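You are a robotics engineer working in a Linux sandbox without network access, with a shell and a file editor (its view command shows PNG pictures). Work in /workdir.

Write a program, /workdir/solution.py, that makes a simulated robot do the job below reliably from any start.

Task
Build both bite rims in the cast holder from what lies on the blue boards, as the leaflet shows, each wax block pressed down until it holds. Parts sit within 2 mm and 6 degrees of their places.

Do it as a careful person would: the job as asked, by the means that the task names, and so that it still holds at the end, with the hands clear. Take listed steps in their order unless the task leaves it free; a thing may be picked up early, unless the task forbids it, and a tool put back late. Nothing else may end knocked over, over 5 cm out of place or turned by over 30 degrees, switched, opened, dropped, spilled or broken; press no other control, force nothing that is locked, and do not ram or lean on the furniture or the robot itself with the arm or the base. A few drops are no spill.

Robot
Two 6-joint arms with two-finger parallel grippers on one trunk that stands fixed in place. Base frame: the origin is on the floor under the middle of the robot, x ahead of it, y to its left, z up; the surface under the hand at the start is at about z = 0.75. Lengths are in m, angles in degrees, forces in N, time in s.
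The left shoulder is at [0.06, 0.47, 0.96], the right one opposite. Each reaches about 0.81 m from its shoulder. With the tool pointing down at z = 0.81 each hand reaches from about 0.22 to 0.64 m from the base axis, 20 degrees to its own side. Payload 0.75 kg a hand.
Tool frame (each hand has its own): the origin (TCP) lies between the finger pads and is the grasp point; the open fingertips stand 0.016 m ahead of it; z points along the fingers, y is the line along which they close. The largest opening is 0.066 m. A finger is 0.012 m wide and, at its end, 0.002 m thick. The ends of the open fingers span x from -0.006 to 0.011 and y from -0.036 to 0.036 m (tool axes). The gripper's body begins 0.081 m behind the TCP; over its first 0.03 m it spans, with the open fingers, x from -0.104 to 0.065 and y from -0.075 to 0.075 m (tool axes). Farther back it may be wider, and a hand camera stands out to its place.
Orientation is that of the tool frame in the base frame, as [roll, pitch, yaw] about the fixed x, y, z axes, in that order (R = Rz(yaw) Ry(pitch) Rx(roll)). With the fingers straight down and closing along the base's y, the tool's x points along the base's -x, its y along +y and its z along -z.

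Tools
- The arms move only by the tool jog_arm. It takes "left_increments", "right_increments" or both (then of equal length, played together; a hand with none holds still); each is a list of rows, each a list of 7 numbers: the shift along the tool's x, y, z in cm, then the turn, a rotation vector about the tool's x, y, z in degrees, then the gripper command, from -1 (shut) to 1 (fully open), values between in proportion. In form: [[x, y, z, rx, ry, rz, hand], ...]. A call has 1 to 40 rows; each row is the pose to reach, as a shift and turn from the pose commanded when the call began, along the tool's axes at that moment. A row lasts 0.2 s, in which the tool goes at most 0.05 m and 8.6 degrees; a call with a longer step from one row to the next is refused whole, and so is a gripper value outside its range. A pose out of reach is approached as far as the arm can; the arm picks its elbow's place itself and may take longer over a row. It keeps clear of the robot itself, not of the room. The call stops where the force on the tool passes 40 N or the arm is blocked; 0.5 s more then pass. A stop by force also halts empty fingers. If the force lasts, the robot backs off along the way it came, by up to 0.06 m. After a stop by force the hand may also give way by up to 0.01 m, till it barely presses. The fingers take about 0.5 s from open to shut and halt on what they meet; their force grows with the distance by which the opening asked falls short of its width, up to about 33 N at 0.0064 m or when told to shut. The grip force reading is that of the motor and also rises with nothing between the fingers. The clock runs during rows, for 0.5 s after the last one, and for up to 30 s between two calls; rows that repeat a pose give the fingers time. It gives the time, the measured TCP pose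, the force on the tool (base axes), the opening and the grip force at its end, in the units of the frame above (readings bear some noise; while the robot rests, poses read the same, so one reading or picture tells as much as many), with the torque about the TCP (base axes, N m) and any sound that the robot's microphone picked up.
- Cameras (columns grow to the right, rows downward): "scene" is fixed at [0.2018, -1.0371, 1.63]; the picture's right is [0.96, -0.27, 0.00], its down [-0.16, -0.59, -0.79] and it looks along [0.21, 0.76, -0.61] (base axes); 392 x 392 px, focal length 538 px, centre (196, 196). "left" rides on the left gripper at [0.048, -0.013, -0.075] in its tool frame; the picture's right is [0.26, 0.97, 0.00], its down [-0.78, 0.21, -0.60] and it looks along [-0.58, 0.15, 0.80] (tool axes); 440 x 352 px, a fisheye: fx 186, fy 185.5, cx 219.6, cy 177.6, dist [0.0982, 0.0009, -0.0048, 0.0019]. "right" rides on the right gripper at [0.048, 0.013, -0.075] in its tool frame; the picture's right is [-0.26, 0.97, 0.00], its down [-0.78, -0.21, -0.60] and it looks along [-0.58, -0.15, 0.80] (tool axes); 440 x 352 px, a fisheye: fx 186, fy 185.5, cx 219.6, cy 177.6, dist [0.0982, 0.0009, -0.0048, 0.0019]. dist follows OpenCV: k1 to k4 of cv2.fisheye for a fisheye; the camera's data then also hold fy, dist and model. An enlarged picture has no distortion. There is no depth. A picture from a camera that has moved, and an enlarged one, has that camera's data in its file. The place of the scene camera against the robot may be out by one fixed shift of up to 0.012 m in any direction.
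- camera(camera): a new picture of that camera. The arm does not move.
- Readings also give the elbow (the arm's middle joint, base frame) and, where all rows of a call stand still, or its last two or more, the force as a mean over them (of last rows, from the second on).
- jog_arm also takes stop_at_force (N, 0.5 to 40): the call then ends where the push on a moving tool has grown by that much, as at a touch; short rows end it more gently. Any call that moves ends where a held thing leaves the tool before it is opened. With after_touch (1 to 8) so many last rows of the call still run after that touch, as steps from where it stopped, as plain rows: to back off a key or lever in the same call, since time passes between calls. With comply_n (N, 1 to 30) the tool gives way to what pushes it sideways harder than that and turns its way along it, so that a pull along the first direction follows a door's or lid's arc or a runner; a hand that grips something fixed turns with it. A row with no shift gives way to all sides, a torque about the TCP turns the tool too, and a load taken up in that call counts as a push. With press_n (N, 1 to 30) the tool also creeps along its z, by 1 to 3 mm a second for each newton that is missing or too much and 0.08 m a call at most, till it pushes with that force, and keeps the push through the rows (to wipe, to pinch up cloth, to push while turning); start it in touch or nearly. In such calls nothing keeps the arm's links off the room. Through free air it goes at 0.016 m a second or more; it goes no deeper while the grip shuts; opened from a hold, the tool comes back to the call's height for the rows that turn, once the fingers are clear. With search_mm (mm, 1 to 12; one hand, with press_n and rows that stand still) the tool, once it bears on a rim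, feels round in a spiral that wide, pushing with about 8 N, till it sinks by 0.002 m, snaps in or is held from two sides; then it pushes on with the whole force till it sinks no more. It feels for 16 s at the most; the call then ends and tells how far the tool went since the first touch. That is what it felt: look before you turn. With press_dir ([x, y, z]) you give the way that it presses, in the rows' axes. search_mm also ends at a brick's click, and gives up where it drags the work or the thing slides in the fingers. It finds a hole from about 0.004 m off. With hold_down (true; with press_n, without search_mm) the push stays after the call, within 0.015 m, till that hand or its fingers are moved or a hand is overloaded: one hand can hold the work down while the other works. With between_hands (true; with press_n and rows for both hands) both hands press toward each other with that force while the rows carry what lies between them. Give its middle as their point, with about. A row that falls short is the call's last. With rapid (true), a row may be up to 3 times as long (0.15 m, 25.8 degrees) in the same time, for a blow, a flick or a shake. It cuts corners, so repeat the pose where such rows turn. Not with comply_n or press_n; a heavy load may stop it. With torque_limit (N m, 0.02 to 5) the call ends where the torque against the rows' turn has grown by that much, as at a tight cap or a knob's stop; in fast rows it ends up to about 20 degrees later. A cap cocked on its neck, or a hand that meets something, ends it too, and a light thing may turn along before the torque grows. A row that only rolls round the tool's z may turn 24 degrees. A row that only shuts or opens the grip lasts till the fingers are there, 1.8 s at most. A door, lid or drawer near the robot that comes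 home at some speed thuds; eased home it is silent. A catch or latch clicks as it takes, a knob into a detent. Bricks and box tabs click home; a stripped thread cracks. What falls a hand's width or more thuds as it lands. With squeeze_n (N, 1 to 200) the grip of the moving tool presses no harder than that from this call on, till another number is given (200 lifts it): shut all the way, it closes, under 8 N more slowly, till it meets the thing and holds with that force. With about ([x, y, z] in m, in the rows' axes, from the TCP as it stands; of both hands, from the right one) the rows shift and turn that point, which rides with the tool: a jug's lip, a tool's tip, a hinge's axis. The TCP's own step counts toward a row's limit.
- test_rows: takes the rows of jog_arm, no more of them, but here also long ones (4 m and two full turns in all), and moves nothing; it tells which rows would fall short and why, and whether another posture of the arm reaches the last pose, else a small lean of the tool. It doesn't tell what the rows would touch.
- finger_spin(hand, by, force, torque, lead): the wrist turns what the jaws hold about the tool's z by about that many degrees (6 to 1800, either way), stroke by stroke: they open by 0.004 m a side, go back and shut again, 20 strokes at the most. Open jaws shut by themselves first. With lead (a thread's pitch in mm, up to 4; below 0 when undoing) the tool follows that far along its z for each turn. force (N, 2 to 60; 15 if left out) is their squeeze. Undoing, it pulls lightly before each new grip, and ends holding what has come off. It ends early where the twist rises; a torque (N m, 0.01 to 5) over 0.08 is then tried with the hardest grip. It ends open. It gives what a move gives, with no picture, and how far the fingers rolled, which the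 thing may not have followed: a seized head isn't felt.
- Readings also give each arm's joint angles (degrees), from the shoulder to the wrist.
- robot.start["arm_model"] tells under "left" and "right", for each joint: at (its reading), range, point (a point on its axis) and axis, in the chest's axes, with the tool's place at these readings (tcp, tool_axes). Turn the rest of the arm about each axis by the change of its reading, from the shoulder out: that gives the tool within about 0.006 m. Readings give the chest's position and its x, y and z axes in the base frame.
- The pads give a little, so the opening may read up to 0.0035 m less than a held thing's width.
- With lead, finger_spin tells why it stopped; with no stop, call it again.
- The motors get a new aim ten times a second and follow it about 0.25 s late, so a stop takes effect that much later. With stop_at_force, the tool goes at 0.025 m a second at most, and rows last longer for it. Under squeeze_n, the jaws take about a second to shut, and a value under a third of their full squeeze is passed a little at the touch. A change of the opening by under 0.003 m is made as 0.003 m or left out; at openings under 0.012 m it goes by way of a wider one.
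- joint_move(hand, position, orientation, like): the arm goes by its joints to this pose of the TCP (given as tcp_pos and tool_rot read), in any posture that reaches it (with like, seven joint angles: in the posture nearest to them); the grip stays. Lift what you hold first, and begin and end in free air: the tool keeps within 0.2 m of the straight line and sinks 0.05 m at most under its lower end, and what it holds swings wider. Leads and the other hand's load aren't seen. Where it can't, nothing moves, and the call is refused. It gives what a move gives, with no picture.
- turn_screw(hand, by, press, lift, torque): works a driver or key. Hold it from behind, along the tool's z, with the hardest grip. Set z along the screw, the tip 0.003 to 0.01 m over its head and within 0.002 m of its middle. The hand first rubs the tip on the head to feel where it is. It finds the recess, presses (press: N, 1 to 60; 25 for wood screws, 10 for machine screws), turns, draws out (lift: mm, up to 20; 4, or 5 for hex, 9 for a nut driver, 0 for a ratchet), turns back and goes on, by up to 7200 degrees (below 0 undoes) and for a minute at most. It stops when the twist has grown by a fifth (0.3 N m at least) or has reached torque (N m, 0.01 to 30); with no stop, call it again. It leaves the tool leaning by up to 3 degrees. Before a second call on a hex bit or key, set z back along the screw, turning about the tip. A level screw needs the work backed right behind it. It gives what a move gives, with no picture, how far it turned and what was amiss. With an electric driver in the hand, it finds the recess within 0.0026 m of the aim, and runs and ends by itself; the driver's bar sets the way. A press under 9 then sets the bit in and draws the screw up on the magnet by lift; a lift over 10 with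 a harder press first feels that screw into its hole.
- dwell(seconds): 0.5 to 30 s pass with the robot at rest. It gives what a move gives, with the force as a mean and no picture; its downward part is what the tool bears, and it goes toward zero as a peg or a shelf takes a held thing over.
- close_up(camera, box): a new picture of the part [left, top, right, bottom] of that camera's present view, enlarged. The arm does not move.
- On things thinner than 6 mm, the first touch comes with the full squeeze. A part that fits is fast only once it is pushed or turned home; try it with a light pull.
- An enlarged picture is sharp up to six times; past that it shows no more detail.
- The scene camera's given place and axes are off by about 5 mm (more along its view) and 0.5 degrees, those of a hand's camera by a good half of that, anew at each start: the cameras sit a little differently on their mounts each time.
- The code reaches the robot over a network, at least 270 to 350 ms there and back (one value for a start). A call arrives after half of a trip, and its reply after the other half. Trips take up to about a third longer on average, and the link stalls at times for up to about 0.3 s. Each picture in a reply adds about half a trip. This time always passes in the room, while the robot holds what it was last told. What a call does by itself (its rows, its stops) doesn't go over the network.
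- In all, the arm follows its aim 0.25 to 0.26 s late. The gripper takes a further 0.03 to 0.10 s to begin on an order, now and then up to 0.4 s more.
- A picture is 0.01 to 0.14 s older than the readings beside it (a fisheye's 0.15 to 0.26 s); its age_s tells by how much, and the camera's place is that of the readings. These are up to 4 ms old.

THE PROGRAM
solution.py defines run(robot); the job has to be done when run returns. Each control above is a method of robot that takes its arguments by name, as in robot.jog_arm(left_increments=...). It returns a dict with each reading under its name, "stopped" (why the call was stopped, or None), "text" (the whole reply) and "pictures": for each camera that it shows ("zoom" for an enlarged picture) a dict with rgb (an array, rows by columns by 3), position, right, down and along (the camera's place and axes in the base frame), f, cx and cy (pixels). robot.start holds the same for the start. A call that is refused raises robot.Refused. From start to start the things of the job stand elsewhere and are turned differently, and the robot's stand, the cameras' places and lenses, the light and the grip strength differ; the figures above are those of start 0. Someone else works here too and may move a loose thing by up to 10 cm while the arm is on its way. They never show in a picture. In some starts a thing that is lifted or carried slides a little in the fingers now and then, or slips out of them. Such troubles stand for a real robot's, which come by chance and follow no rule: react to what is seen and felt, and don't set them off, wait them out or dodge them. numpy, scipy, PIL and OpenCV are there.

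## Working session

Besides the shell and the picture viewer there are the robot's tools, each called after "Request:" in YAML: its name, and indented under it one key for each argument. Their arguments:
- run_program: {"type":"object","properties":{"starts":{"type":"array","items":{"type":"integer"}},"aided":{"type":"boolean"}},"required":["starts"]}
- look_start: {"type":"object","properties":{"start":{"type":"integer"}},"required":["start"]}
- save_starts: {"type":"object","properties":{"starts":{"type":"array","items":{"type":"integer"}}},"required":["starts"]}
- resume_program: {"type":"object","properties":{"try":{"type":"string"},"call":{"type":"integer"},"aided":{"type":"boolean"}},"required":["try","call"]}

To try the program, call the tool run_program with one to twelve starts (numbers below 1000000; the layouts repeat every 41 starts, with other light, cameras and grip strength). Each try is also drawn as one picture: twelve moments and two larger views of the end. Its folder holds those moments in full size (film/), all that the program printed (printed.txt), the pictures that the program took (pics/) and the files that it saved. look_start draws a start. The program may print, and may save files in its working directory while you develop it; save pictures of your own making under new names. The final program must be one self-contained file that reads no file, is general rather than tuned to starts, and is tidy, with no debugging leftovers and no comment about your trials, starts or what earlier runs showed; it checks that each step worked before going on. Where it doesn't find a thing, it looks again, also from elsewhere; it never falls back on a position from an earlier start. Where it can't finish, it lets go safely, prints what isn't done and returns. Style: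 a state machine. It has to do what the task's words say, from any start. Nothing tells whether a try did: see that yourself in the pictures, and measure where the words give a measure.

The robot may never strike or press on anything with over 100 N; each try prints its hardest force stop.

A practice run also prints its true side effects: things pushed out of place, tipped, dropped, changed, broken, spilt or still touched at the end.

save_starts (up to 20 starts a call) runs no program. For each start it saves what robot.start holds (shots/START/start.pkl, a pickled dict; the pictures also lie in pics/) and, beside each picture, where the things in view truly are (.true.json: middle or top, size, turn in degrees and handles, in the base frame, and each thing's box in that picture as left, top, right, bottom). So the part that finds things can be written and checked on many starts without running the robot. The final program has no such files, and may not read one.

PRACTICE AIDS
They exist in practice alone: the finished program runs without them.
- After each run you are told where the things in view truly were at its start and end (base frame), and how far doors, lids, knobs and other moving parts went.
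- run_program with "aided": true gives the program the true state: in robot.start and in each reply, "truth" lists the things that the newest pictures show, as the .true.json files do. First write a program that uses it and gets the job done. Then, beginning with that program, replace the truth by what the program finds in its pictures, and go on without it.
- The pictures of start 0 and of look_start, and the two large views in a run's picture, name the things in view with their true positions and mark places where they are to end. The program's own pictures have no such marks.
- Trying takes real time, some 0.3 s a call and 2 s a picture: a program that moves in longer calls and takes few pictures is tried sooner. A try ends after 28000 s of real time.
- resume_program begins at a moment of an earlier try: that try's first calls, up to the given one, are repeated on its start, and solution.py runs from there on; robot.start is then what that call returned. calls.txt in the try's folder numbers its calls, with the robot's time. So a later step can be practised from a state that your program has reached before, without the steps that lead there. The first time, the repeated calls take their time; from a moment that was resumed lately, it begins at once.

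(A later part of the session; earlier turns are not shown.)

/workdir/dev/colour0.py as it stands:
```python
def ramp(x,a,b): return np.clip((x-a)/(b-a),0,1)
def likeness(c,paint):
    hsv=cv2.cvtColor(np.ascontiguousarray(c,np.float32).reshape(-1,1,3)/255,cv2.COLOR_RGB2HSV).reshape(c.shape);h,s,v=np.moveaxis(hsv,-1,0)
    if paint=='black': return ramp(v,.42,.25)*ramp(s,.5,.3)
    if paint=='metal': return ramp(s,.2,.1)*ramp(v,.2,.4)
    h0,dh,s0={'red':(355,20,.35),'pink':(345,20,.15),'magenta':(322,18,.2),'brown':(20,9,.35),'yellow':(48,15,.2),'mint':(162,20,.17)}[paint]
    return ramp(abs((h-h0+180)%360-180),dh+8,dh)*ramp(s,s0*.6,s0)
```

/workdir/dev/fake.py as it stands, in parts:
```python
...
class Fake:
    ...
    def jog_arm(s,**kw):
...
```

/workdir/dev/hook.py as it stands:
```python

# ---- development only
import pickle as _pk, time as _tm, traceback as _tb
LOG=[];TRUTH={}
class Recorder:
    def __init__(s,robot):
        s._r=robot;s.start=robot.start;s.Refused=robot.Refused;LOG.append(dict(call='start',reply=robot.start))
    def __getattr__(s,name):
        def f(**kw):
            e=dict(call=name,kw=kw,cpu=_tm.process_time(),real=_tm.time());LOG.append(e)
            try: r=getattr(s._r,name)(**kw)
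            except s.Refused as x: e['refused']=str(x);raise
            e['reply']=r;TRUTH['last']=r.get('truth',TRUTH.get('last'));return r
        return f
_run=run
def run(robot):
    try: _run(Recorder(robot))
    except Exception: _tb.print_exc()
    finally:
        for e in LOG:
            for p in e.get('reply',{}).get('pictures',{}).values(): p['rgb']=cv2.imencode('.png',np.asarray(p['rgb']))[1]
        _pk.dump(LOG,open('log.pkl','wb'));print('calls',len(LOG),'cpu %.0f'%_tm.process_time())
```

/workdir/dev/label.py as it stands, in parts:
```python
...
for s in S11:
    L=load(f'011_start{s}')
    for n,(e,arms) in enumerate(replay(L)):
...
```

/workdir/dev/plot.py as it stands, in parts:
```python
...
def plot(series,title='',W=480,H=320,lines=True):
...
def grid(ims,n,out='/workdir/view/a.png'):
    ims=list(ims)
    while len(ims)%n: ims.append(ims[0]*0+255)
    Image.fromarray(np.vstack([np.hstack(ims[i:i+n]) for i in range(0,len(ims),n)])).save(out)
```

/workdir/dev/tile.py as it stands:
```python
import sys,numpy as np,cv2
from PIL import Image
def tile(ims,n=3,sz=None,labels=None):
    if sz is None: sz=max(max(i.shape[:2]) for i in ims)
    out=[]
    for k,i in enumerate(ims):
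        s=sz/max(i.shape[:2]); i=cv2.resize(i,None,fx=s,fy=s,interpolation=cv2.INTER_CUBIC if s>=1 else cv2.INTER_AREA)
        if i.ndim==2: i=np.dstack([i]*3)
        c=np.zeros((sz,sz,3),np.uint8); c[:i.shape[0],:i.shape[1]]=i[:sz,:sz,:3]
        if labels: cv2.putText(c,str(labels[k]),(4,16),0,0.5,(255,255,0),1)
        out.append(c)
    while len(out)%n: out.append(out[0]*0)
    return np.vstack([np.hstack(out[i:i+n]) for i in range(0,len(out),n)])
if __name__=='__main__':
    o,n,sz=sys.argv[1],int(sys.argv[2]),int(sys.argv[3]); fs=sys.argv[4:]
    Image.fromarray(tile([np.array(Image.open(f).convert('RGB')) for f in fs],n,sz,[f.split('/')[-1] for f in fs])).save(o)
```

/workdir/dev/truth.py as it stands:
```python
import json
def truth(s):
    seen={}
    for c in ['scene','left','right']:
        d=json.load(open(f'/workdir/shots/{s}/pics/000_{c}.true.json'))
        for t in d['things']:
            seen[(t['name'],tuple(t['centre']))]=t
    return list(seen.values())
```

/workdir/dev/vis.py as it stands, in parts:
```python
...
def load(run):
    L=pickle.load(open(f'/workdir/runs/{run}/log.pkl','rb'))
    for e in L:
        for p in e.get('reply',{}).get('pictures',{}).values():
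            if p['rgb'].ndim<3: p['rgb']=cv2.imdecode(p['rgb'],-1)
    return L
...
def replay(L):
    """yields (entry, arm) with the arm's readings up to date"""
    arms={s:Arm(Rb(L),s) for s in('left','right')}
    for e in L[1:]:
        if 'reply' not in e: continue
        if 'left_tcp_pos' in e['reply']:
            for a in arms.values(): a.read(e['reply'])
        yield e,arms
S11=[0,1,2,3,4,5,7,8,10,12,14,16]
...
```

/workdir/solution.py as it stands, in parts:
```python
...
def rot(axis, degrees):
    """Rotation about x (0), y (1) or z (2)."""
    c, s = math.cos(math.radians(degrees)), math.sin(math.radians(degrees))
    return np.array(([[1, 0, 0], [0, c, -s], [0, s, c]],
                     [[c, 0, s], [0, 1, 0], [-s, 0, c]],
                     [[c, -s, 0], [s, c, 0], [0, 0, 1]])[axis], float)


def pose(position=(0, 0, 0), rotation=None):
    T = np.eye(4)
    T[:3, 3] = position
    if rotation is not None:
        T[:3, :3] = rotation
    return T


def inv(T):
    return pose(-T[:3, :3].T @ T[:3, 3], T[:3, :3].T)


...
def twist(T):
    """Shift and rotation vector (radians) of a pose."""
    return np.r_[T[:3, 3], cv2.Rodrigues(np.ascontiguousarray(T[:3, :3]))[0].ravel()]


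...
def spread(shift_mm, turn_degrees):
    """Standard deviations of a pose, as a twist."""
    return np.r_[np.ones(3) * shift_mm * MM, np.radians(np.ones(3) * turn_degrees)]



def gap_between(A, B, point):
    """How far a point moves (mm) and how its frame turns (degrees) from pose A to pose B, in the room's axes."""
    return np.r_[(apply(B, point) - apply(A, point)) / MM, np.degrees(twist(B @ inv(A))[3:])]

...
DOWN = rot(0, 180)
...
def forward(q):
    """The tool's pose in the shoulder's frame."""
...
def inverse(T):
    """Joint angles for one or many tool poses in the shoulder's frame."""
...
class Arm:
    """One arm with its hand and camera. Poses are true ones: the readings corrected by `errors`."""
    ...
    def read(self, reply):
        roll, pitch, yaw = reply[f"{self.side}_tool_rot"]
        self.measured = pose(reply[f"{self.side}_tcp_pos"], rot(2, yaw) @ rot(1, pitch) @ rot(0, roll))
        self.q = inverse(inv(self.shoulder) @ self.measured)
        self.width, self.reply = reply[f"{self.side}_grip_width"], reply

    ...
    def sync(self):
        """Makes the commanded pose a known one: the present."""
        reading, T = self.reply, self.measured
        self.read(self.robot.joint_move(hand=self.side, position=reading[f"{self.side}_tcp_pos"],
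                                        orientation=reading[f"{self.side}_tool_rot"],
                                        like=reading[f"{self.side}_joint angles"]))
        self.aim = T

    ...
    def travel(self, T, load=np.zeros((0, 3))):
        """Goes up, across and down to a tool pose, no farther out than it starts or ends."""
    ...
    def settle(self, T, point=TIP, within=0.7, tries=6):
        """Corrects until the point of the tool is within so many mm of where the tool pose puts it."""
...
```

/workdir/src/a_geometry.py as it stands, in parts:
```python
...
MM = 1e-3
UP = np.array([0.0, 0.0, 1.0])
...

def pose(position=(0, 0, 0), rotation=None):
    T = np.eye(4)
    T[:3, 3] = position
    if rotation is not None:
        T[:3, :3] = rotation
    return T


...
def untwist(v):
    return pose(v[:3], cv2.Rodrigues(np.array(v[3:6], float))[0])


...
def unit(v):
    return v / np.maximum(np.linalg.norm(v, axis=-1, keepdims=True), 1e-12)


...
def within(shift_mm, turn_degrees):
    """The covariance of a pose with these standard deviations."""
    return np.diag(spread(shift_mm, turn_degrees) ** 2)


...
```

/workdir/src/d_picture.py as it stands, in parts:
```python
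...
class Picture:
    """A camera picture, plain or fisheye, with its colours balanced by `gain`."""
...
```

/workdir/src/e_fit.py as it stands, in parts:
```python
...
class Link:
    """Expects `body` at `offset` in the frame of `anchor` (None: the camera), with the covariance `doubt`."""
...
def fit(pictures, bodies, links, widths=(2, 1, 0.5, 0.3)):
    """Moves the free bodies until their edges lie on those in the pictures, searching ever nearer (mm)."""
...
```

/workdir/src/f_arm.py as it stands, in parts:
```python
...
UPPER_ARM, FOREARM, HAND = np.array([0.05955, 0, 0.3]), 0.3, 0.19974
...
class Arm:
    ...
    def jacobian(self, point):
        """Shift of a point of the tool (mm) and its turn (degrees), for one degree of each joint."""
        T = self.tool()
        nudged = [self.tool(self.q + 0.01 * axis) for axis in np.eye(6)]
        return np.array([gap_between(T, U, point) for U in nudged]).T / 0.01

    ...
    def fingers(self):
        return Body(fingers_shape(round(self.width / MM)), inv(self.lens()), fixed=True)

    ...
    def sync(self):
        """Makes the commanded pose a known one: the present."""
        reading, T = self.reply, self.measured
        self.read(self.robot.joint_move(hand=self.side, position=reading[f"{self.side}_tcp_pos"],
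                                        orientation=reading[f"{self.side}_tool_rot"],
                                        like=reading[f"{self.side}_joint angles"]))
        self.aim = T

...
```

```bash
cd /workdir; cat > dev/exp8.py <<'E'
def run(robot):
    a=Arm(robot,'right');a.sync();T=pose([.45,-.1,.87],rot(2,200)@rot(1,10)@DOWN);a.travel(T);a.settle(T)
    def test(name,rows,n=12,**kw):
        X=[]
        for k in range(n):
            a.read(robot.jog_arm(right_increments=rows,**kw));r=a.reply
            X.append(np.r_[gap_between(T,a.measured,[0,0,0]),r.get('right_mean force',r['right_contact_force'])])
        X=np.array(X);print(f'{name:14s} mean',X.mean(0).round(2),'sd',X.std(0).round(2))
    Z=[0,0,0,0,0,0,1]
    def row(v): return [float(x) for x in v]+[1]
    np.set_printoptions(suppress=True,linewidth=200)
    test('zero3',[Z]*3)
    test('tiny',[row([.001,0,0,0,0,0]),Z,Z])
    test('tiny long',[row([.001,0,0,0,0,0])]+[Z]*14)
    test('out-back 1',[row([1,1,-1,0,0,0]),row([1,1,-1,0,0,0]),row([.5,.5,-.5,0,0,0]),row([.2,.2,-.2,0,0,0]),Z,Z])
    test('out-back 12',[row([1,1,-1,0,0,0]),row([1,1,-1,0,0,0]),row([.5,.5,-.5,0,0,0]),row([.2,.2,-.2,0,0,0])]+[Z]*12)
    test('out-back sf',[row([1,1,-1,0,0,0]),row([1,1,-1,0,0,0]),row([.5,.5,-.5,0,0,0]),row([.2,.2,-.2,0,0,0]),Z,Z],stop_at_force=40)
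    test('zero3',[Z]*3)
    q=inverse(inv(a.shoulder)@a.aim);amp=np.array([.4,1.6,.9,.6,.7,.5])
    rows=[row(twist(inv(a.aim)@a.shoulder@forward(q+amp*s))/spread(10,1)) for k in range(8) for s in[(-1)**k*(1-k/9)]*2]+[Z]
    test('dither',rows)
E
cat > dev/build.sh <<'E'
#!/bin/sh
cd /workdir; cat src/*.py $@ > solution.py; python -m py_compile solution.py
E
chmod +x dev/build.sh; dev/build.sh dev/exp8.py dev/hook.py
```

```text
(no output)
```

Request:
run_program:
  starts: [13]
  aided: true

```text
start 13: the program ran to its end; ended at 265 s after 100 calls; force stops 0; side effects: none; picture: runs/012_start13/film.png
truly, at the start (base frame, m): twin cast holder middle [0.37, 0.173, 0.758], turned 174.0 degrees; mint upper jaw cast middle [0.435, 0.427, 0.769], turned 6.0 degrees; upper baseplate middle [0.297, 0.293, 0.763], turned 5.0 degrees; yellow lower jaw cast middle [0.467, -0.05, 0.773], turned -168.0 degrees; lower baseplate middle [0.397, -0.224, 0.761], turned -21.0 degrees; curved wax block middle [0.368, 0.546, 0.756], turned 19.0 degrees; straight red wax block middle [0.301, 0.518, 0.756], turned 88.0 degrees; straight red wax block middle [0.442, 0.063, 0.756], turned -97.0 degrees; straight pink wax block middle [0.425, 0.016, 0.756], turned 102.0 degrees; straight pink wax block middle [0.259, -0.162, 0.756], turned -58.0 degrees; left bite rim board middle [0.367, 0.345, 0.754], turned -90.0 degrees; right bite rim board middle [0.369, -0.117, 0.754], turned -88.0 degrees; brass flame snuffer middle [0.527, 0.292, 0.756], turned -100.0 degrees; green mixing bowl middle [0.58, 0.46, 0.788], turned -90.0 degrees; plaster mixing spatula middle [0.633, 0.341, 0.755], turned -28.0 degrees; kitchen scale tare button middle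 [0.544, 0.575, 0.769], slid to -0.0 (shut 0.0, open 0.002)
truly, at the end (base frame, m): twin cast holder middle [0.37, 0.173, 0.758], turned 174.0 degrees; mint upper jaw cast middle [0.435, 0.427, 0.769], turned 6.0 degrees; upper baseplate middle [0.297, 0.293, 0.763], turned 5.0 degrees; yellow lower jaw cast middle [0.467, -0.05, 0.773], turned -168.0 degrees; lower baseplate middle [0.397, -0.224, 0.761], turned -21.0 degrees; curved wax block middle [0.368, 0.546, 0.756], turned 19.0 degrees; straight red wax block middle [0.301, 0.518, 0.756], turned 88.0 degrees; straight red wax block middle [0.442, 0.063, 0.756], turned -97.0 degrees; straight pink wax block middle [0.425, 0.016, 0.756], turned 102.0 degrees; straight pink wax block middle [0.259, -0.162, 0.756], turned -58.0 degrees; right bite rim board middle [0.369, -0.117, 0.754], turned -88.0 degrees; left bite rim board middle [0.367, 0.345, 0.754], turned -90.0 degrees; black phone middle [0.713, -0.08, 0.829], turned -46.0 degrees; brass flame snuffer middle [0.527, 0.292, 0.756], turned -100.0 degrees; grey phone stand middle [0.708, -0.191, 0.766], turned -96.0 degrees; yellow note middle [0.692, -0.232, 1.027], turned -90.0 degrees
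truly, parts that move: kitchen scale tare button slides from 0 (shut) to 2 (open) mm: -0 at the start, -0 to -0 on the way, -0 at the end
zero3          mean [ 0.43  0.57  1.54 -0.05  0.36 -0.09 -4.48 -4.55 -0.85] sd [0.2  0.24 0.31 0.05 0.04 0.01 1.68 1.65 0.51]
tiny           mean [ 0.78  0.8   1.9  -0.09  0.28 -0.1  -1.38 -1.33 -0.03] sd [0.04 0.   0.   0.03 0.01 0.   0.46 0.42 0.22]
tiny long      mean [ 1.1   0.83  1.63 -0.13  0.37 -0.1  -0.35 -0.39  0.12] sd [0.   0.05 0.11 0.01 0.03 0.   0.22 0.21 0.08]
out-back 1     mean [-1.85  0.07  4.28  0.09  0.11  0.11 -9.12 -8.68  0.73] sd [0.89 0.77 1.05 0.13 0.1  0.03 1.42 1.28 0.65]
out-back 12    mean [-1.44 -0.24  4.64  0.13  0.11  0.1  -9.44 -8.87  0.68] sd [1.07 0.83 0.84 0.08 0.09 0.04 0.8  0.85 0.41]
out-back sf    mean [-1.89 -0.42  4.69  0.07  0.11  0.1  -9.7  -9.25  0.73] sd [0.48 0.7  0.58 0.04 0.05 0.04 0.79 0.85 0.68]
zero3          mean [-0.55 -0.79  4.43  0.21  0.03  0.04 -6.39 -5.87  1.34] sd [0.45 0.29 0.09 0.07 0.05 0.01 1.76 1.69 0.16]
dither         mean [ 0.47 -0.02 -0.71 -0.12  0.25 -0.    3.28  3.28 -1.06] sd [0.72 1.44 2.05 0.17 0.15 0.12 3.18 3.28 1.33]
calls 101 cpu 1
```

```bash
cd /workdir; cat > dev/exp8.py <<'E'
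def run(robot):
    a=Arm(robot,'right');a.sync();T=pose([.45,-.1,.87],rot(2,200)@rot(1,10)@DOWN);a.travel(T);a.settle(T)
    def test(name,rows,n=10,**kw):
        X=[];robot.dwell(seconds=20)
        for k in range(n):
            a.read(robot.jog_arm(right_increments=rows,**kw));r=a.reply
            X.append(np.r_[gap_between(T,a.measured,[0,0,0]),r.get('right_mean force',r['right_contact_force'])])
        X=np.array(X);print(f'{name:14s} mean',X.mean(0).round(2),'sd',(np.diff(X,axis=0).std(0)/1.41).round(2))
    Z=[0,0,0,0,0,0,1]
    def row(v): return [float(x) for x in v]+[1]
    np.set_printoptions(suppress=True,linewidth=200)
    test('zero',[Z]*4)
    for amp in(.01,.03,.06,.12,.3): test(f'x {amp}',[row([amp,0,0,0,0,0])]+[Z]*4)
    for amp in(.05,.2,.6): test(f'r {amp}',[row([0,0,0,0,0,amp])]+[Z]*4)
    test('small steps',[row([.02*k,0,0,0,0,0]) for k in[*range(1,16),*range(15,-1,-1)]]+[Z]*3)
    test('grip',[Z[:6]+[.5]]*2+[Z]*4)
E
dev/build.sh dev/exp8.py dev/hook.py
```

```text
(no output)
```

Request:
run_program:
  starts: [13]
  aided: true

```text
start 13: the program ran to its end; ended at 509 s after 128 calls; force stops 0; side effects: none; picture: runs/013_start13/film.png
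truly, at the start (base frame, m): twin cast holder middle [0.37, 0.173, 0.758], turned 174.0 degrees; mint upper jaw cast middle [0.435, 0.427, 0.769], turned 6.0 degrees; upper baseplate middle [0.297, 0.293, 0.763], turned 5.0 degrees; yellow lower jaw cast middle [0.467, -0.05, 0.773], turned -168.0 degrees; lower baseplate middle [0.397, -0.224, 0.761], turned -21.0 degrees; curved wax block middle [0.368, 0.546, 0.756], turned 19.0 degrees; straight red wax block middle [0.301, 0.518, 0.756], turned 88.0 degrees; straight red wax block middle [0.442, 0.063, 0.756], turned -97.0 degrees; straight pink wax block middle [0.425, 0.016, 0.756], turned 102.0 degrees; straight pink wax block middle [0.259, -0.162, 0.756], turned -58.0 degrees; left bite rim board middle [0.367, 0.345, 0.754], turned -90.0 degrees; right bite rim board middle [0.369, -0.117, 0.754], turned -88.0 degrees; brass flame snuffer middle [0.527, 0.292, 0.756], turned -100.0 degrees; green mixing bowl middle [0.58, 0.46, 0.788], turned -90.0 degrees; plaster mixing spatula middle [0.633, 0.341, 0.755], turned -28.0 degrees; kitchen scale tare button middle [0.544, 0.575, 0.769], slid to -0.0 (shut 0.0, open 0.002)
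truly, at the end (base frame, m): twin cast holder middle [0.37, 0.173, 0.758], turned 174.0 degrees; mint upper jaw cast middle [0.435, 0.427, 0.769], turned 6.0 degrees; upper baseplate middle [0.297, 0.293, 0.763], turned 5.0 degrees; yellow lower jaw cast middle [0.467, -0.05, 0.773], turned -168.0 degrees; lower baseplate middle [0.397, -0.224, 0.761], turned -21.0 degrees; curved wax block middle [0.368, 0.546, 0.756], turned 19.0 degrees; straight red wax block middle [0.301, 0.518, 0.756], turned 88.0 degrees; straight red wax block middle [0.442, 0.063, 0.756], turned -97.0 degrees; straight pink wax block middle [0.425, 0.016, 0.756], turned 102.0 degrees; straight pink wax block middle [0.259, -0.162, 0.756], turned -58.0 degrees; right bite rim board middle [0.369, -0.117, 0.754], turned -88.0 degrees; left bite rim board middle [0.367, 0.345, 0.754], turned -90.0 degrees; black phone middle [0.713, -0.08, 0.829], turned -46.0 degrees; brass flame snuffer middle [0.527, 0.292, 0.756], turned -100.0 degrees; grey phone stand middle [0.708, -0.191, 0.766], turned -96.0 degrees; yellow note middle [0.692, -0.232, 1.027], turned -90.0 degrees
truly, parts that move: kitchen scale tare button slides from 0 (shut) to 2 (open) mm: -0 at the start, -0 to -0 on the way, -0 at the end
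zero           mean [-0.2   0.39  1.69  0.21  0.57 -0.03  1.59  1.51 -0.4 ] sd [0.   0.03 0.04 0.01 0.02 0.   0.1  0.11 0.09]
x 0.01         mean [-0.24  0.49  2.39  0.33  0.54  0.05  0.9   1.01 -0.3 ] sd [0.02 0.04 0.05 0.   0.   0.02 2.79 2.57 0.76]
x 0.03         mean [-0.43  0.11  2.61  0.33  0.53  0.01  2.53  2.54  0.46] sd [0.14 0.09 0.11 0.01 0.02 0.03 2.16 2.2  0.43]
x 0.06         mean [-0.64  0.03  2.82  0.35  0.48  0.09 -1.17 -1.14  0.19] sd [0.04 0.04 0.03 0.01 0.02 0.   2.97 2.95 0.72]
x 0.12         mean [-0.46  0.6   2.55  0.36  0.46  0.09 -0.38 -0.26 -0.4 ] sd [0.13 0.09 0.1  0.01 0.04 0.   2.85 2.83 0.48]
x 0.3          mean [-1.06 -0.82  0.55  0.2   0.64  0.07 -2.36 -2.38 -1.9 ] sd [0.42 0.42 0.69 0.09 0.07 0.01 2.74 2.67 0.66]
r 0.05         mean [-0.48 -0.4   2.94  0.35  0.48  0.09 -2.3  -2.11 -0.34] sd [0.06 0.09 0.04 0.01 0.02 0.   1.73 1.73 0.65]
r 0.2          mean [ 0.27  0.13  2.82  0.36  0.45 -0.01  0.09  0.28  0.05] sd [0.04 0.04 0.06 0.   0.   0.   1.85 1.82 0.24]
r 0.6          mean [ 0.41 -0.2   3.34  0.26  0.57 -0.24 -2.65 -2.98 -0.2 ] sd [0.14 0.14 0.07 0.03 0.02 0.03 3.12 3.13 0.65]
small steps    mean [-1.11 -0.71  1.44  0.14  0.55  0.07 -7.13 -7.03 -2.27] sd [0.52 0.55 1.11 0.09 0.08 0.04 0.97 0.82 0.41]
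grip           mean [ 0.17 -0.04  3.69  0.25  0.45  0.02 -2.89 -3.08 -0.46] sd [0.35 0.35 0.29 0.12 0.09 0.03 1.96 1.95 0.58]
calls 129 cpu 1
```

```bash
cd /workdir/dev; cat > t.py <<'E'
from vis import *
from plot import *
np.set_printoptions(formatter={'float':lambda x:'%6.3f'%x})
R=[]
for s in S11:
    L=load(f'011_start{s}');aim={};last={}
    for e,arms in replay(L):
        if e['call']=='joint_move':
            a=arms[e['kw']['hand']];aim[a.side]=pose(e['kw']['position'],rot(2,e['kw']['orientation'][2])@rot(1,e['kw']['orientation'][1])@rot(0,e['kw']['orientation'][0]));last[a.side]=a.q
        if e['call']=='jog_arm':
            side=list(e['kw'])[0].split('_')[0];a=arms[side];rows=np.array(e['kw'][side+'_increments']);r=e['reply']
            P=[aim[side]@untwist(r[:6]*spread(10,1)) for r in rows];Q=np.array([inverse(inv(a.shoulder)@T) for T in P]);aim[side]=P[-1]
            J=a.jacobian(np.zeros(3));J[:3]*=MM*180/np.pi
            R.append(dict(k=(s,side),q=a.q,fin=Q[-1],n=len(rows),tau=J.T@np.r_[r[side+'_contact_force'],r[side+'_moment']]))
def lever(q):
    R1=rot(2,q[0]);R2=R1@rot(1,q[1]);R3=R2@rot(1,q[2]);R4=R3@rot(2,q[3]);R5=R4@rot(1,q[4]);R6=R5@rot(2,q[5])
    ax=np.array([UP,R1[:,1],R1[:,1],R3[:,2],R4[:,1],R5[:,2]]);V=np.array([unit(R2@UPPER_ARM),R3[:,2],R6[:,2],R6[:,0]])
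    return ax@np.cross(V,UP).T
keys=sorted({r['k'] for r in R});ims=[];R=[r for r in R if r['n']<40]
for j in range(6):
    X=np.array([np.r_[r['tau'][j],1,lever(r['q'])[j][{0:4,1:0,2:1}.get(j,2):]] for r in R]);Y=np.array([(r['fin']-r['q'])[j] for r in R]);K=np.array([keys.index(r['k']) for r in R])
    c=np.linalg.lstsq(X,Y,rcond=1e-3)[0];e=Y-X@c
    Xr=np.c_[Y,X[:,1:]];cr=np.linalg.lstsq(Xr,X[:,0],rcond=1e-3)[0]
    print(j+1,'K %.2f'%(1/c[0]),c[1:],'rms %.3f'%e.std(),'arm sd %.3f'%np.std([e[K==k].mean() for k in range(24)]),'| reverse K %.2f'%cr[0],-cr[1:]/cr[0],'tau range',np.percentile(X[:,0],[1,99]))
    ims.append(plot([(X[:,0],Y-X[:,1:]@c[1:])],f'J{j+1}',620,420,False))
grid(ims,3)
E
python t.py
```

```text
1 K -50.05 [-0.003] rms 0.100 arm sd 0.015 | reverse K -0.79 [ 0.170] tau range [-1.399  1.648]
2 K 27.10 [-2.349  0.850 -1.871  0.247  0.077] rms 0.206 arm sd 0.026 | reverse K 0.82 [-5.044  1.692 -4.726  0.761  0.175] tau range [-1.710  2.763]
3 K -25.72 [ 0.715  1.133  0.189 -0.032] rms 0.247 arm sd 0.050 | reverse K -3.02 [-2.307 -1.966 -0.038 -0.012] tau range [-4.043  4.471]
4 K -6.57 [ 0.022  0.317 -0.012] rms 0.146 arm sd 0.025 | reverse K -0.24 [-0.057 -0.319 -0.196] tau range [-0.389  0.473]
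5 K -15.58 [-0.021  0.279 -0.003] rms 0.200 arm sd 0.025 | reverse K -2.95 [-0.209 -0.132  0.104] tau range [-3.073  2.906]
6 K -5.74 [-0.005  0.000 -0.065] rms 0.188 arm sd 0.034 | reverse K -0.01 [-0.493 -0.000  0.284] tau range [-0.107  0.096]
```

View /workdir/view/a.png

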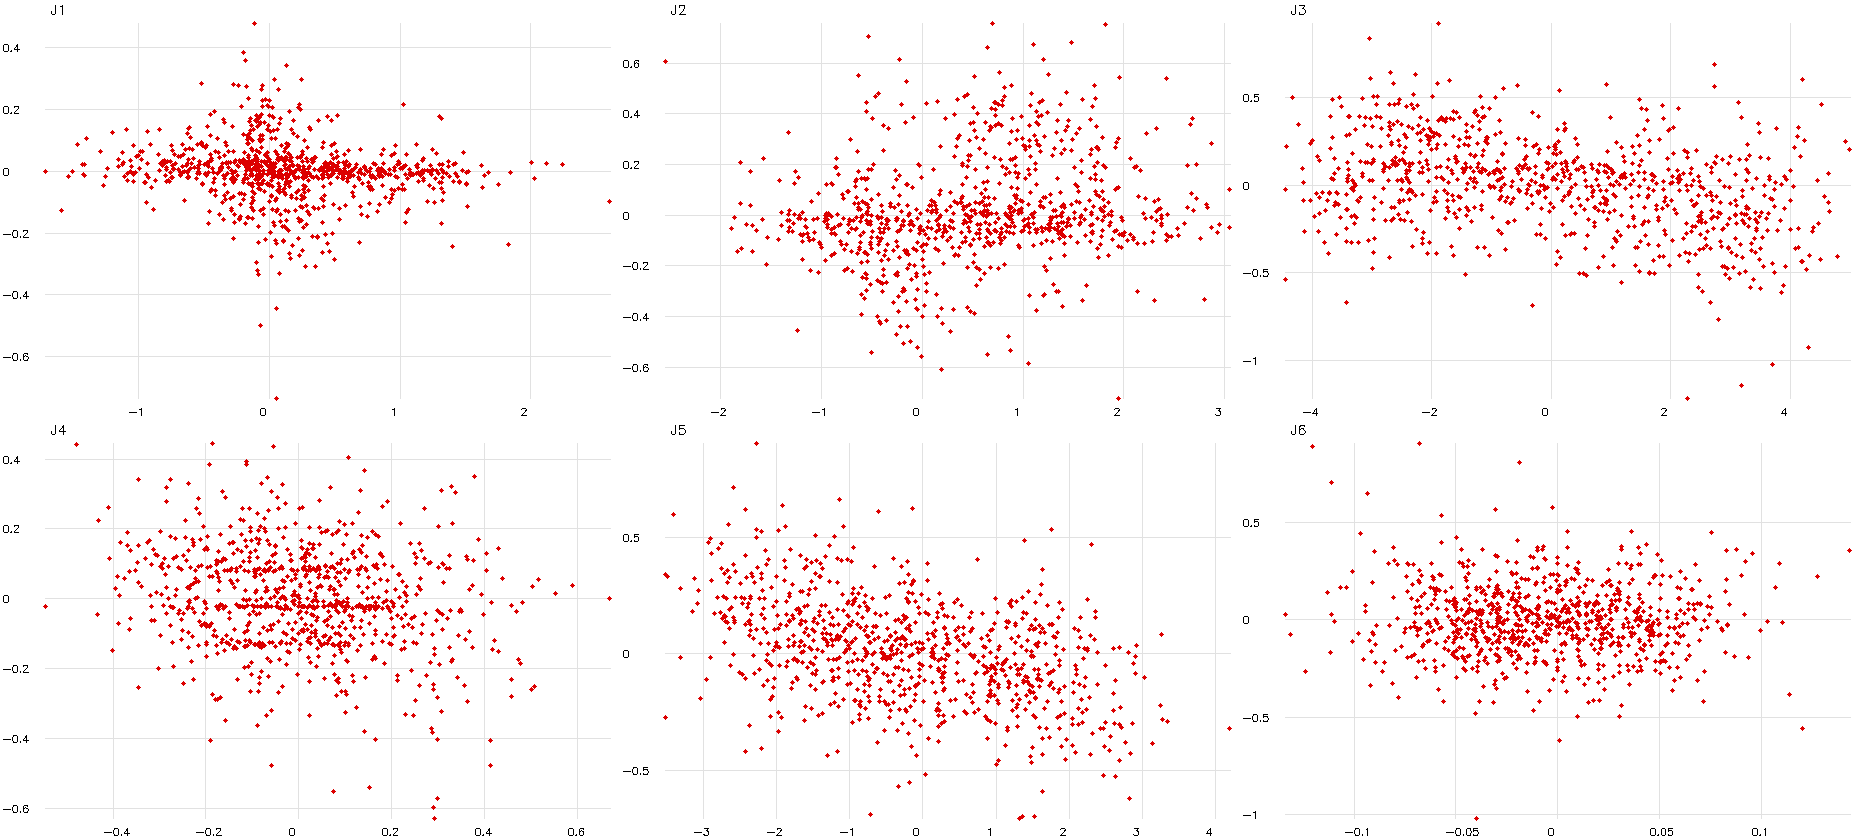

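```bash
cd /workdir/dev; cat > t.py <<'E'
from vis import *
CAL=pickle.load(open('cal.pkl','rb'));D=[];FM={}
for s in S11:
    L=load(f'011_start{s}');F={}
    for e,arms in replay(L):
        if e.get('tag')=='holder' and e['call']=='camera':
            a=arms[e['kw']['camera']];p=Picture(list(e['reply']['pictures'].values())[0],a.gain);b=a.fingers();b.fixed=False
            fit([p],[b],[Link(None,b,b.T,within(3,.25))],(4,3,2,1,.5,.3));F.setdefault(a.side,[]).append(np.r_[twist(inv(a.mount)@inv(b.T))/spread(1,1),b.score])
    for side,f in F.items():
        f=np.array(f);m=np.median(f,0);c=CAL[s,side][12:]/spread(1,1);D.append(m[:6]-c);FM[s,side]=f
        print(s,side[0],m,'sd',f.std(0)[:3],'holder',c)
print(np.mean(D,0),np.std(D,0));pickle.dump(FM,open('fm.pkl','wb'))
E
python t.py
```

```text
0 l [-0.44 -1.94  0.36  0.23  0.01 -0.17  0.65] sd [0.15 0.05 0.1 ] holder [-0.57 -1.95  1.03  0.41 -0.09 -0.05]
0 r [-2.42  2.25  2.66  0.04  0.06  0.2   0.65] sd [0.15 0.09 0.1 ] holder [-2.5   2.01  2.96  0.    0.14  0.16]
1 l [-2.13  2.07 -1.05  0.05  0.08 -0.13  0.63] sd [0.12 0.06 0.14] holder [-1.9   1.22 -0.01  0.03 -0.16 -0.11]
1 r [-1.48 -0.81  0.42 -0.03 -0.15  0.    0.65] sd [0.06 0.07 0.08] holder [-1.5  -0.3   0.46 -0.03 -0.16 -0.14]
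2 l [-1.74  1.94  2.75  0.08  0.1  -0.45  0.67] sd [0.11 0.08 0.18] holder [-1.84  2.34  2.81  0.2  -0.07 -0.04]
2 r [-1.52 -0.11  5.59  0.07 -0.14  0.11  0.65] sd [0.09 0.09 0.08] holder [-1.69 -0.02  5.91  0.18 -0.15 -0.12]
3 l [ 1.42 -0.71  0.87  0.08  0.21  0.19  0.63] sd [0.32 0.19 0.38] holder [ 1.48 -1.56  1.98  0.03  0.19  0.13]
3 r [-0.03  0.62  4.3  -0.03 -0.2   0.28  0.64] sd [0.08 0.16 0.21] holder [-0.14  1.16  4.04 -0.04 -0.16 -0.09]
4 l [-0.33  3.66  1.17  0.03  0.14 -0.14  0.6 ] sd [0.2  0.15 0.25] holder [-0.27  3.83  1.5   0.13  0.05  0.03]
4 r [-4.22 -3.67  0.7   0.2   0.38 -0.62  0.51] sd [2.8  0.76 1.32] holder [-1.48 -2.05 -6.74  0.35  0.12  0.11]
5 l [-0.95 -0.54 -1.97 -0.12  0.14  0.1   0.65] sd [0.16 0.11 0.16] holder [-0.83 -0.65 -1.11 -0.08  0.1   0.04]
5 r [ 2.43 -0.16  1.09  0.14 -0.05  0.16  0.64] sd [0.15 0.13 0.09] holder [ 2.19  1.27 -0.69  0.21 -0.03 -0.04]
7 l [-1.35  0.09  3.41 -0.07  0.09  0.1   0.65] sd [0.13 0.06 0.15] holder [-1.67 -0.43  4.82  0.02  0.14  0.08]
7 r [-0.77 -0.25 -3.96  0.03 -0.14  0.26  0.63] sd [0.1  0.13 0.22] holder [-0.81 -0.78 -2.62  0.01 -0.11 -0.05]
8 l [-0.09 -0.82 -3.65 -0.09  0.07  0.06  0.64] sd [0.1  0.09 0.14] holder [ 0.08 -2.15 -1.86 -0.19 -0.03 -0.04]
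8 r [ 0.78  4.02 -1.02  0.01  0.02  0.1   0.62] sd [0.06 0.12 0.15] holder [ 0.42  3.06 -0.11 -0.07  0.16  0.09]
10 l [-2.86  2.02  3.27 -0.05  0.11  0.13  0.67] sd [0.1  0.04 0.06] holder [-2.72  0.96  4.2  -0.15  0.1   0.11]
10 r [-4.73 -1.58  8.81  0.01 -0.05 -0.28  0.68] sd [0.14 0.15 0.17] holder [-4.64 -1.14  8.11  0.04 -0.2  -0.1 ]
12 l [ 1.63  0.38 -2.79 -0.08  0.15 -0.2   0.62] sd [0.14 0.1  0.19] holder [ 2.21 -1.38 -1.02 -0.26 -0.16 -0.12]
12 r [-2.17 -1.25  2.45  0.09 -0.04  0.29  0.67] sd [0.11 0.08 0.06] holder [-2.37 -1.12  2.6   0.01  0.06  0.05]
14 l [ 1.19 -2.02 -6.37  0.01  0.01  0.12  0.63] sd [0.12 0.08 0.17] holder [ 1.34 -1.97 -6.17  0.16 -0.15 -0.11]
14 r [ 2.21  1.13  3.15  0.09 -0.09  0.25  0.65] sd [0.11 0.06 0.16] holder [ 2.06  2.25  3.03  0.32 -0.   -0.03]
16 l [ 2.84 -0.35 -3.22  0.17  0.21  0.13  0.65] sd [0.2  0.17 0.38] holder [ 2.84 -1.46 -1.87  0.31  0.22  0.14]
16 r [1.2  0.15 1.11 0.03 0.   0.   0.63] sd [0.1  0.15 0.28] holder [0.74 0.48 0.92 0.04 0.05 0.06]
[-0.08  0.1  -0.17 -0.03  0.04  0.02] [0.59 0.84 1.78 0.1  0.12 0.24]
```

```bash
cd /workdir; cat runs/013_start13/printed.txt | head -5; ls -la runs/013_start13 runs/013_start13/film; python - <<'E'
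import json,glob
for s in (2,10):
    for f in glob.glob(f'/workdir/shots/{s}/pics/000_*.true.json'):
        for t in json.load(open(f))['things']:
            if 'pink wax' in t['name']: print(s,t)
import sys;sys.path.insert(0,'dev')
from truth import truth
for s in range(20):
    print(s,[(t['name'].replace('straight ','')[:8],t['tilt'],t['foot_top_z'][0]) for t in truth(s) if any(k in t['name'] for k in('wax block','baseplate','jaw cast','holder')) and (t['tilt']>0 or t['foot_top_z'][0] not in(.75,.758))])
E
```

```text
zero           mean [-0.2   0.39  1.69  0.21  0.57 -0.03  1.59  1.51 -0.4 ] sd [0.   0.03 0.04 0.01 0.02 0.   0.1  0.11 0.09]
x 0.01         mean [-0.24  0.49  2.39  0.33  0.54  0.05  0.9   1.01 -0.3 ] sd [0.02 0.04 0.05 0.   0.   0.02 2.79 2.57 0.76]
x 0.03         mean [-0.43  0.11  2.61  0.33  0.53  0.01  2.53  2.54  0.46] sd [0.14 0.09 0.11 0.01 0.02 0.03 2.16 2.2  0.43]
x 0.06         mean [-0.64  0.03  2.82  0.35  0.48  0.09 -1.17 -1.14  0.19] sd [0.04 0.04 0.03 0.01 0.02 0.   2.97 2.95 0.72]
x 0.12         mean [-0.46  0.6   2.55  0.36  0.46  0.09 -0.38 -0.26 -0.4 ] sd [0.13 0.09 0.1  0.01 0.04 0.   2.85 2.83 0.48]
runs/013_start13:
total 2360
drwxr-xr-x  4 agent agent    4096 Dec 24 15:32 .
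drwxr-xr-x 31 agent agent    4096 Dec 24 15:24 ..
-rw-r--r--  1 agent agent    2399 Jan  1  1970 calls.txt
drwxr-xr-x  2 agent agent    4096 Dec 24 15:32 film
-rw-r--r--  1 agent agent 1077966 Jan  1  1970 film.png
-rw-r--r--  1 agent agent 1267031 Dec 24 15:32 log.pkl
drwxr-xr-x  2 agent agent    4096 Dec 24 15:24 pics
-rw-r--r--  1 agent agent    1402 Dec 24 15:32 printed.txt
-rw-r--r--  1 agent agent   38836 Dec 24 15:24 solution.py

runs/013_start13/film:
total 2384
drwxr-xr-x 2 agent agent   4096 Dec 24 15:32 .
drwxr-xr-x 4 agent agent   4096 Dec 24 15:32 ..
-rw-r--r-- 1 agent agent 232130 Jan  1  1970 00_0s.png
-rw-r--r-- 1 agent agent 194037 Jan  1  1970 01_34s.png
-rw-r--r-- 1 agent agent 193784 Jan  1  1970 02_72s.png
-rw-r--r-- 1 agent agent 193755 Jan  1  1970 03_83s.png
-rw-r--r-- 1 agent agent 193765 Jan  1  1970 04_118s.png
-rw-r--r-- 1 agent agent 193680 Jan  1  1970 05_160s.png
-rw-r--r-- 1 agent agent 193714 Jan  1  1970 06_201s.png
-rw-r--r-- 1 agent agent 193758 Jan  1  1970 07_269s.png
-rw-r--r-- 1 agent agent 193720 Jan  1  1970 08_325s.png
-rw-r--r-- 1 agent agent 193688 Jan  1  1970 09_366s.png
-rw-r--r-- 1 agent agent 193636 Jan  1  1970 10_433s.png
-rw-r--r-- 1 agent agent 233461 Jan  1  1970 11_509s.png
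2 {'name': 'straight pink wax block', 'centre': [0.38, -0.234, 0.755], 'size': [0.01, 0.029, 0.012], 'yaw': 93.0, 'tilt': 90, 'foot_top_z': [0.75, 0.76], 'box': [257, 89, 267, 95]}
2 {'name': 'straight pink wax block', 'centre': [0.474, -0.171, 0.764], 'size': [0.01, 0.029, 0.012], 'yaw': 58.0, 'tilt': 0, 'foot_top_z': [0.758, 0.77]}
2 {'name': 'straight pink wax block', 'centre': [0.38, -0.234, 0.755], 'size': [0.01, 0.029, 0.012], 'yaw': 93.0, 'tilt': 90, 'foot_top_z': [0.75, 0.76], 'box': [98, 126, 110, 144]}
2 {'name': 'straight pink wax block', 'centre': [0.474, -0.171, 0.764], 'size': [0.01, 0.029, 0.012], 'yaw': 58.0, 'tilt': 0, 'foot_top_z': [0.758, 0.77]}
2 {'name': 'straight pink wax block', 'centre': [0.38, -0.234, 0.755], 'size': [0.01, 0.029, 0.012], 'yaw': 93.0, 'tilt': 90, 'foot_top_z': [0.75, 0.76]}
2 {'name': 'straight pink wax block', 'centre': [0.474, -0.171, 0.764], 'size': [0.01, 0.029, 0.012], 'yaw': 58.0, 'tilt': 0, 'foot_top_z': [0.758, 0.77], 'box': [-10, 85, -4, 100]}
10 {'name': 'straight pink wax block', 'centre': [0.342, 0.054, 0.756], 'size': [0.01, 0.029, 0.012], 'yaw': 117.0, 'tilt': 0, 'foot_top_z': [0.75, 0.762], 'box': [225, 218, 237, 225]}
10 {'name': 'straight pink wax block', 'centre': [0.316, -0.357, 0.755], 'size': [0.01, 0.029, 0.012], 'yaw': -122.0, 'tilt': 90, 'foot_top_z': [0.75, 0.76], 'box': [256, 133, 265, 140]}
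10 {'name': 'straight pink wax block', 'centre': [0.342, 0.054, 0.756], 'size': [0.01, 0.029, 0.012], 'yaw': 117.0, 'tilt': 0, 'foot_top_z': [0.75, 0.762], 'box': [295, 97, 308, 111]}
10 {'name': 'straight pink wax block', 'centre': [0.316, -0.357, 0.755], 'size': [0.01, 0.029, 0.012], 'yaw': -122.0, 'tilt': 90, 'foot_top_z': [0.75, 0.76], 'box': [123, 138, 131, 153]}
10 {'name': 'straight pink wax block', 'centre': [0.342, 0.054, 0.756], 'size': [0.01, 0.029, 0.012], 'yaw': 117.0, 'tilt': 0, 'foot_top_z': [0.75, 0.762], 'box': [116, 55, 133, 75]}
10 {'name': 'straight pink wax block', 'centre': [0.316, -0.357, 0.755], 'size': [0.01, 0.029, 0.012], 'yaw': -122.0, 'tilt': 90, 'foot_top_z': [0.75, 0.76]}
0 [('mint upp', 8, 0.75)]
1 [('curved w', 21, 0.746)]
2 [('mint upp', 8, 0.749), ('pink wax', 90, 0.75)]
3 [('mint upp', 11, 0.75)]
4 []
5 [('mint upp', 13, 0.75), ('lower ba', 8, 0.75)]
6 [('lower ba', 16, 0.75), ('curved w', 22, 0.746)]
7 [('mint upp', 11, 0.749), ('yellow l', 10, 0.75), ('curved w', 20, 0.75)]
8 [('mint upp', 11, 0.75)]
9 [('yellow l', 11, 0.749), ('lower ba', 13, 0.75), ('red wax ', 22, 0.75)]
10 [('pink wax', 90, 0.75)]
11 [('lower ba', 13, 0.75), ('pink wax', 28, 0.75)]
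12 [('lower ba', 7, 0.75)]
13 [('yellow l', 13, 0.75), ('lower ba', 12, 0.749)]
14 []
15 []
16 [('yellow l', 8, 0.749), ('lower ba', 8, 0.75), ('curved w', 17, 0.75)]
17 [('mint upp', 9, 0.75)]
18 [('yellow l', 13, 0.749)]
19 [('lower ba', 12, 0.75)]
```

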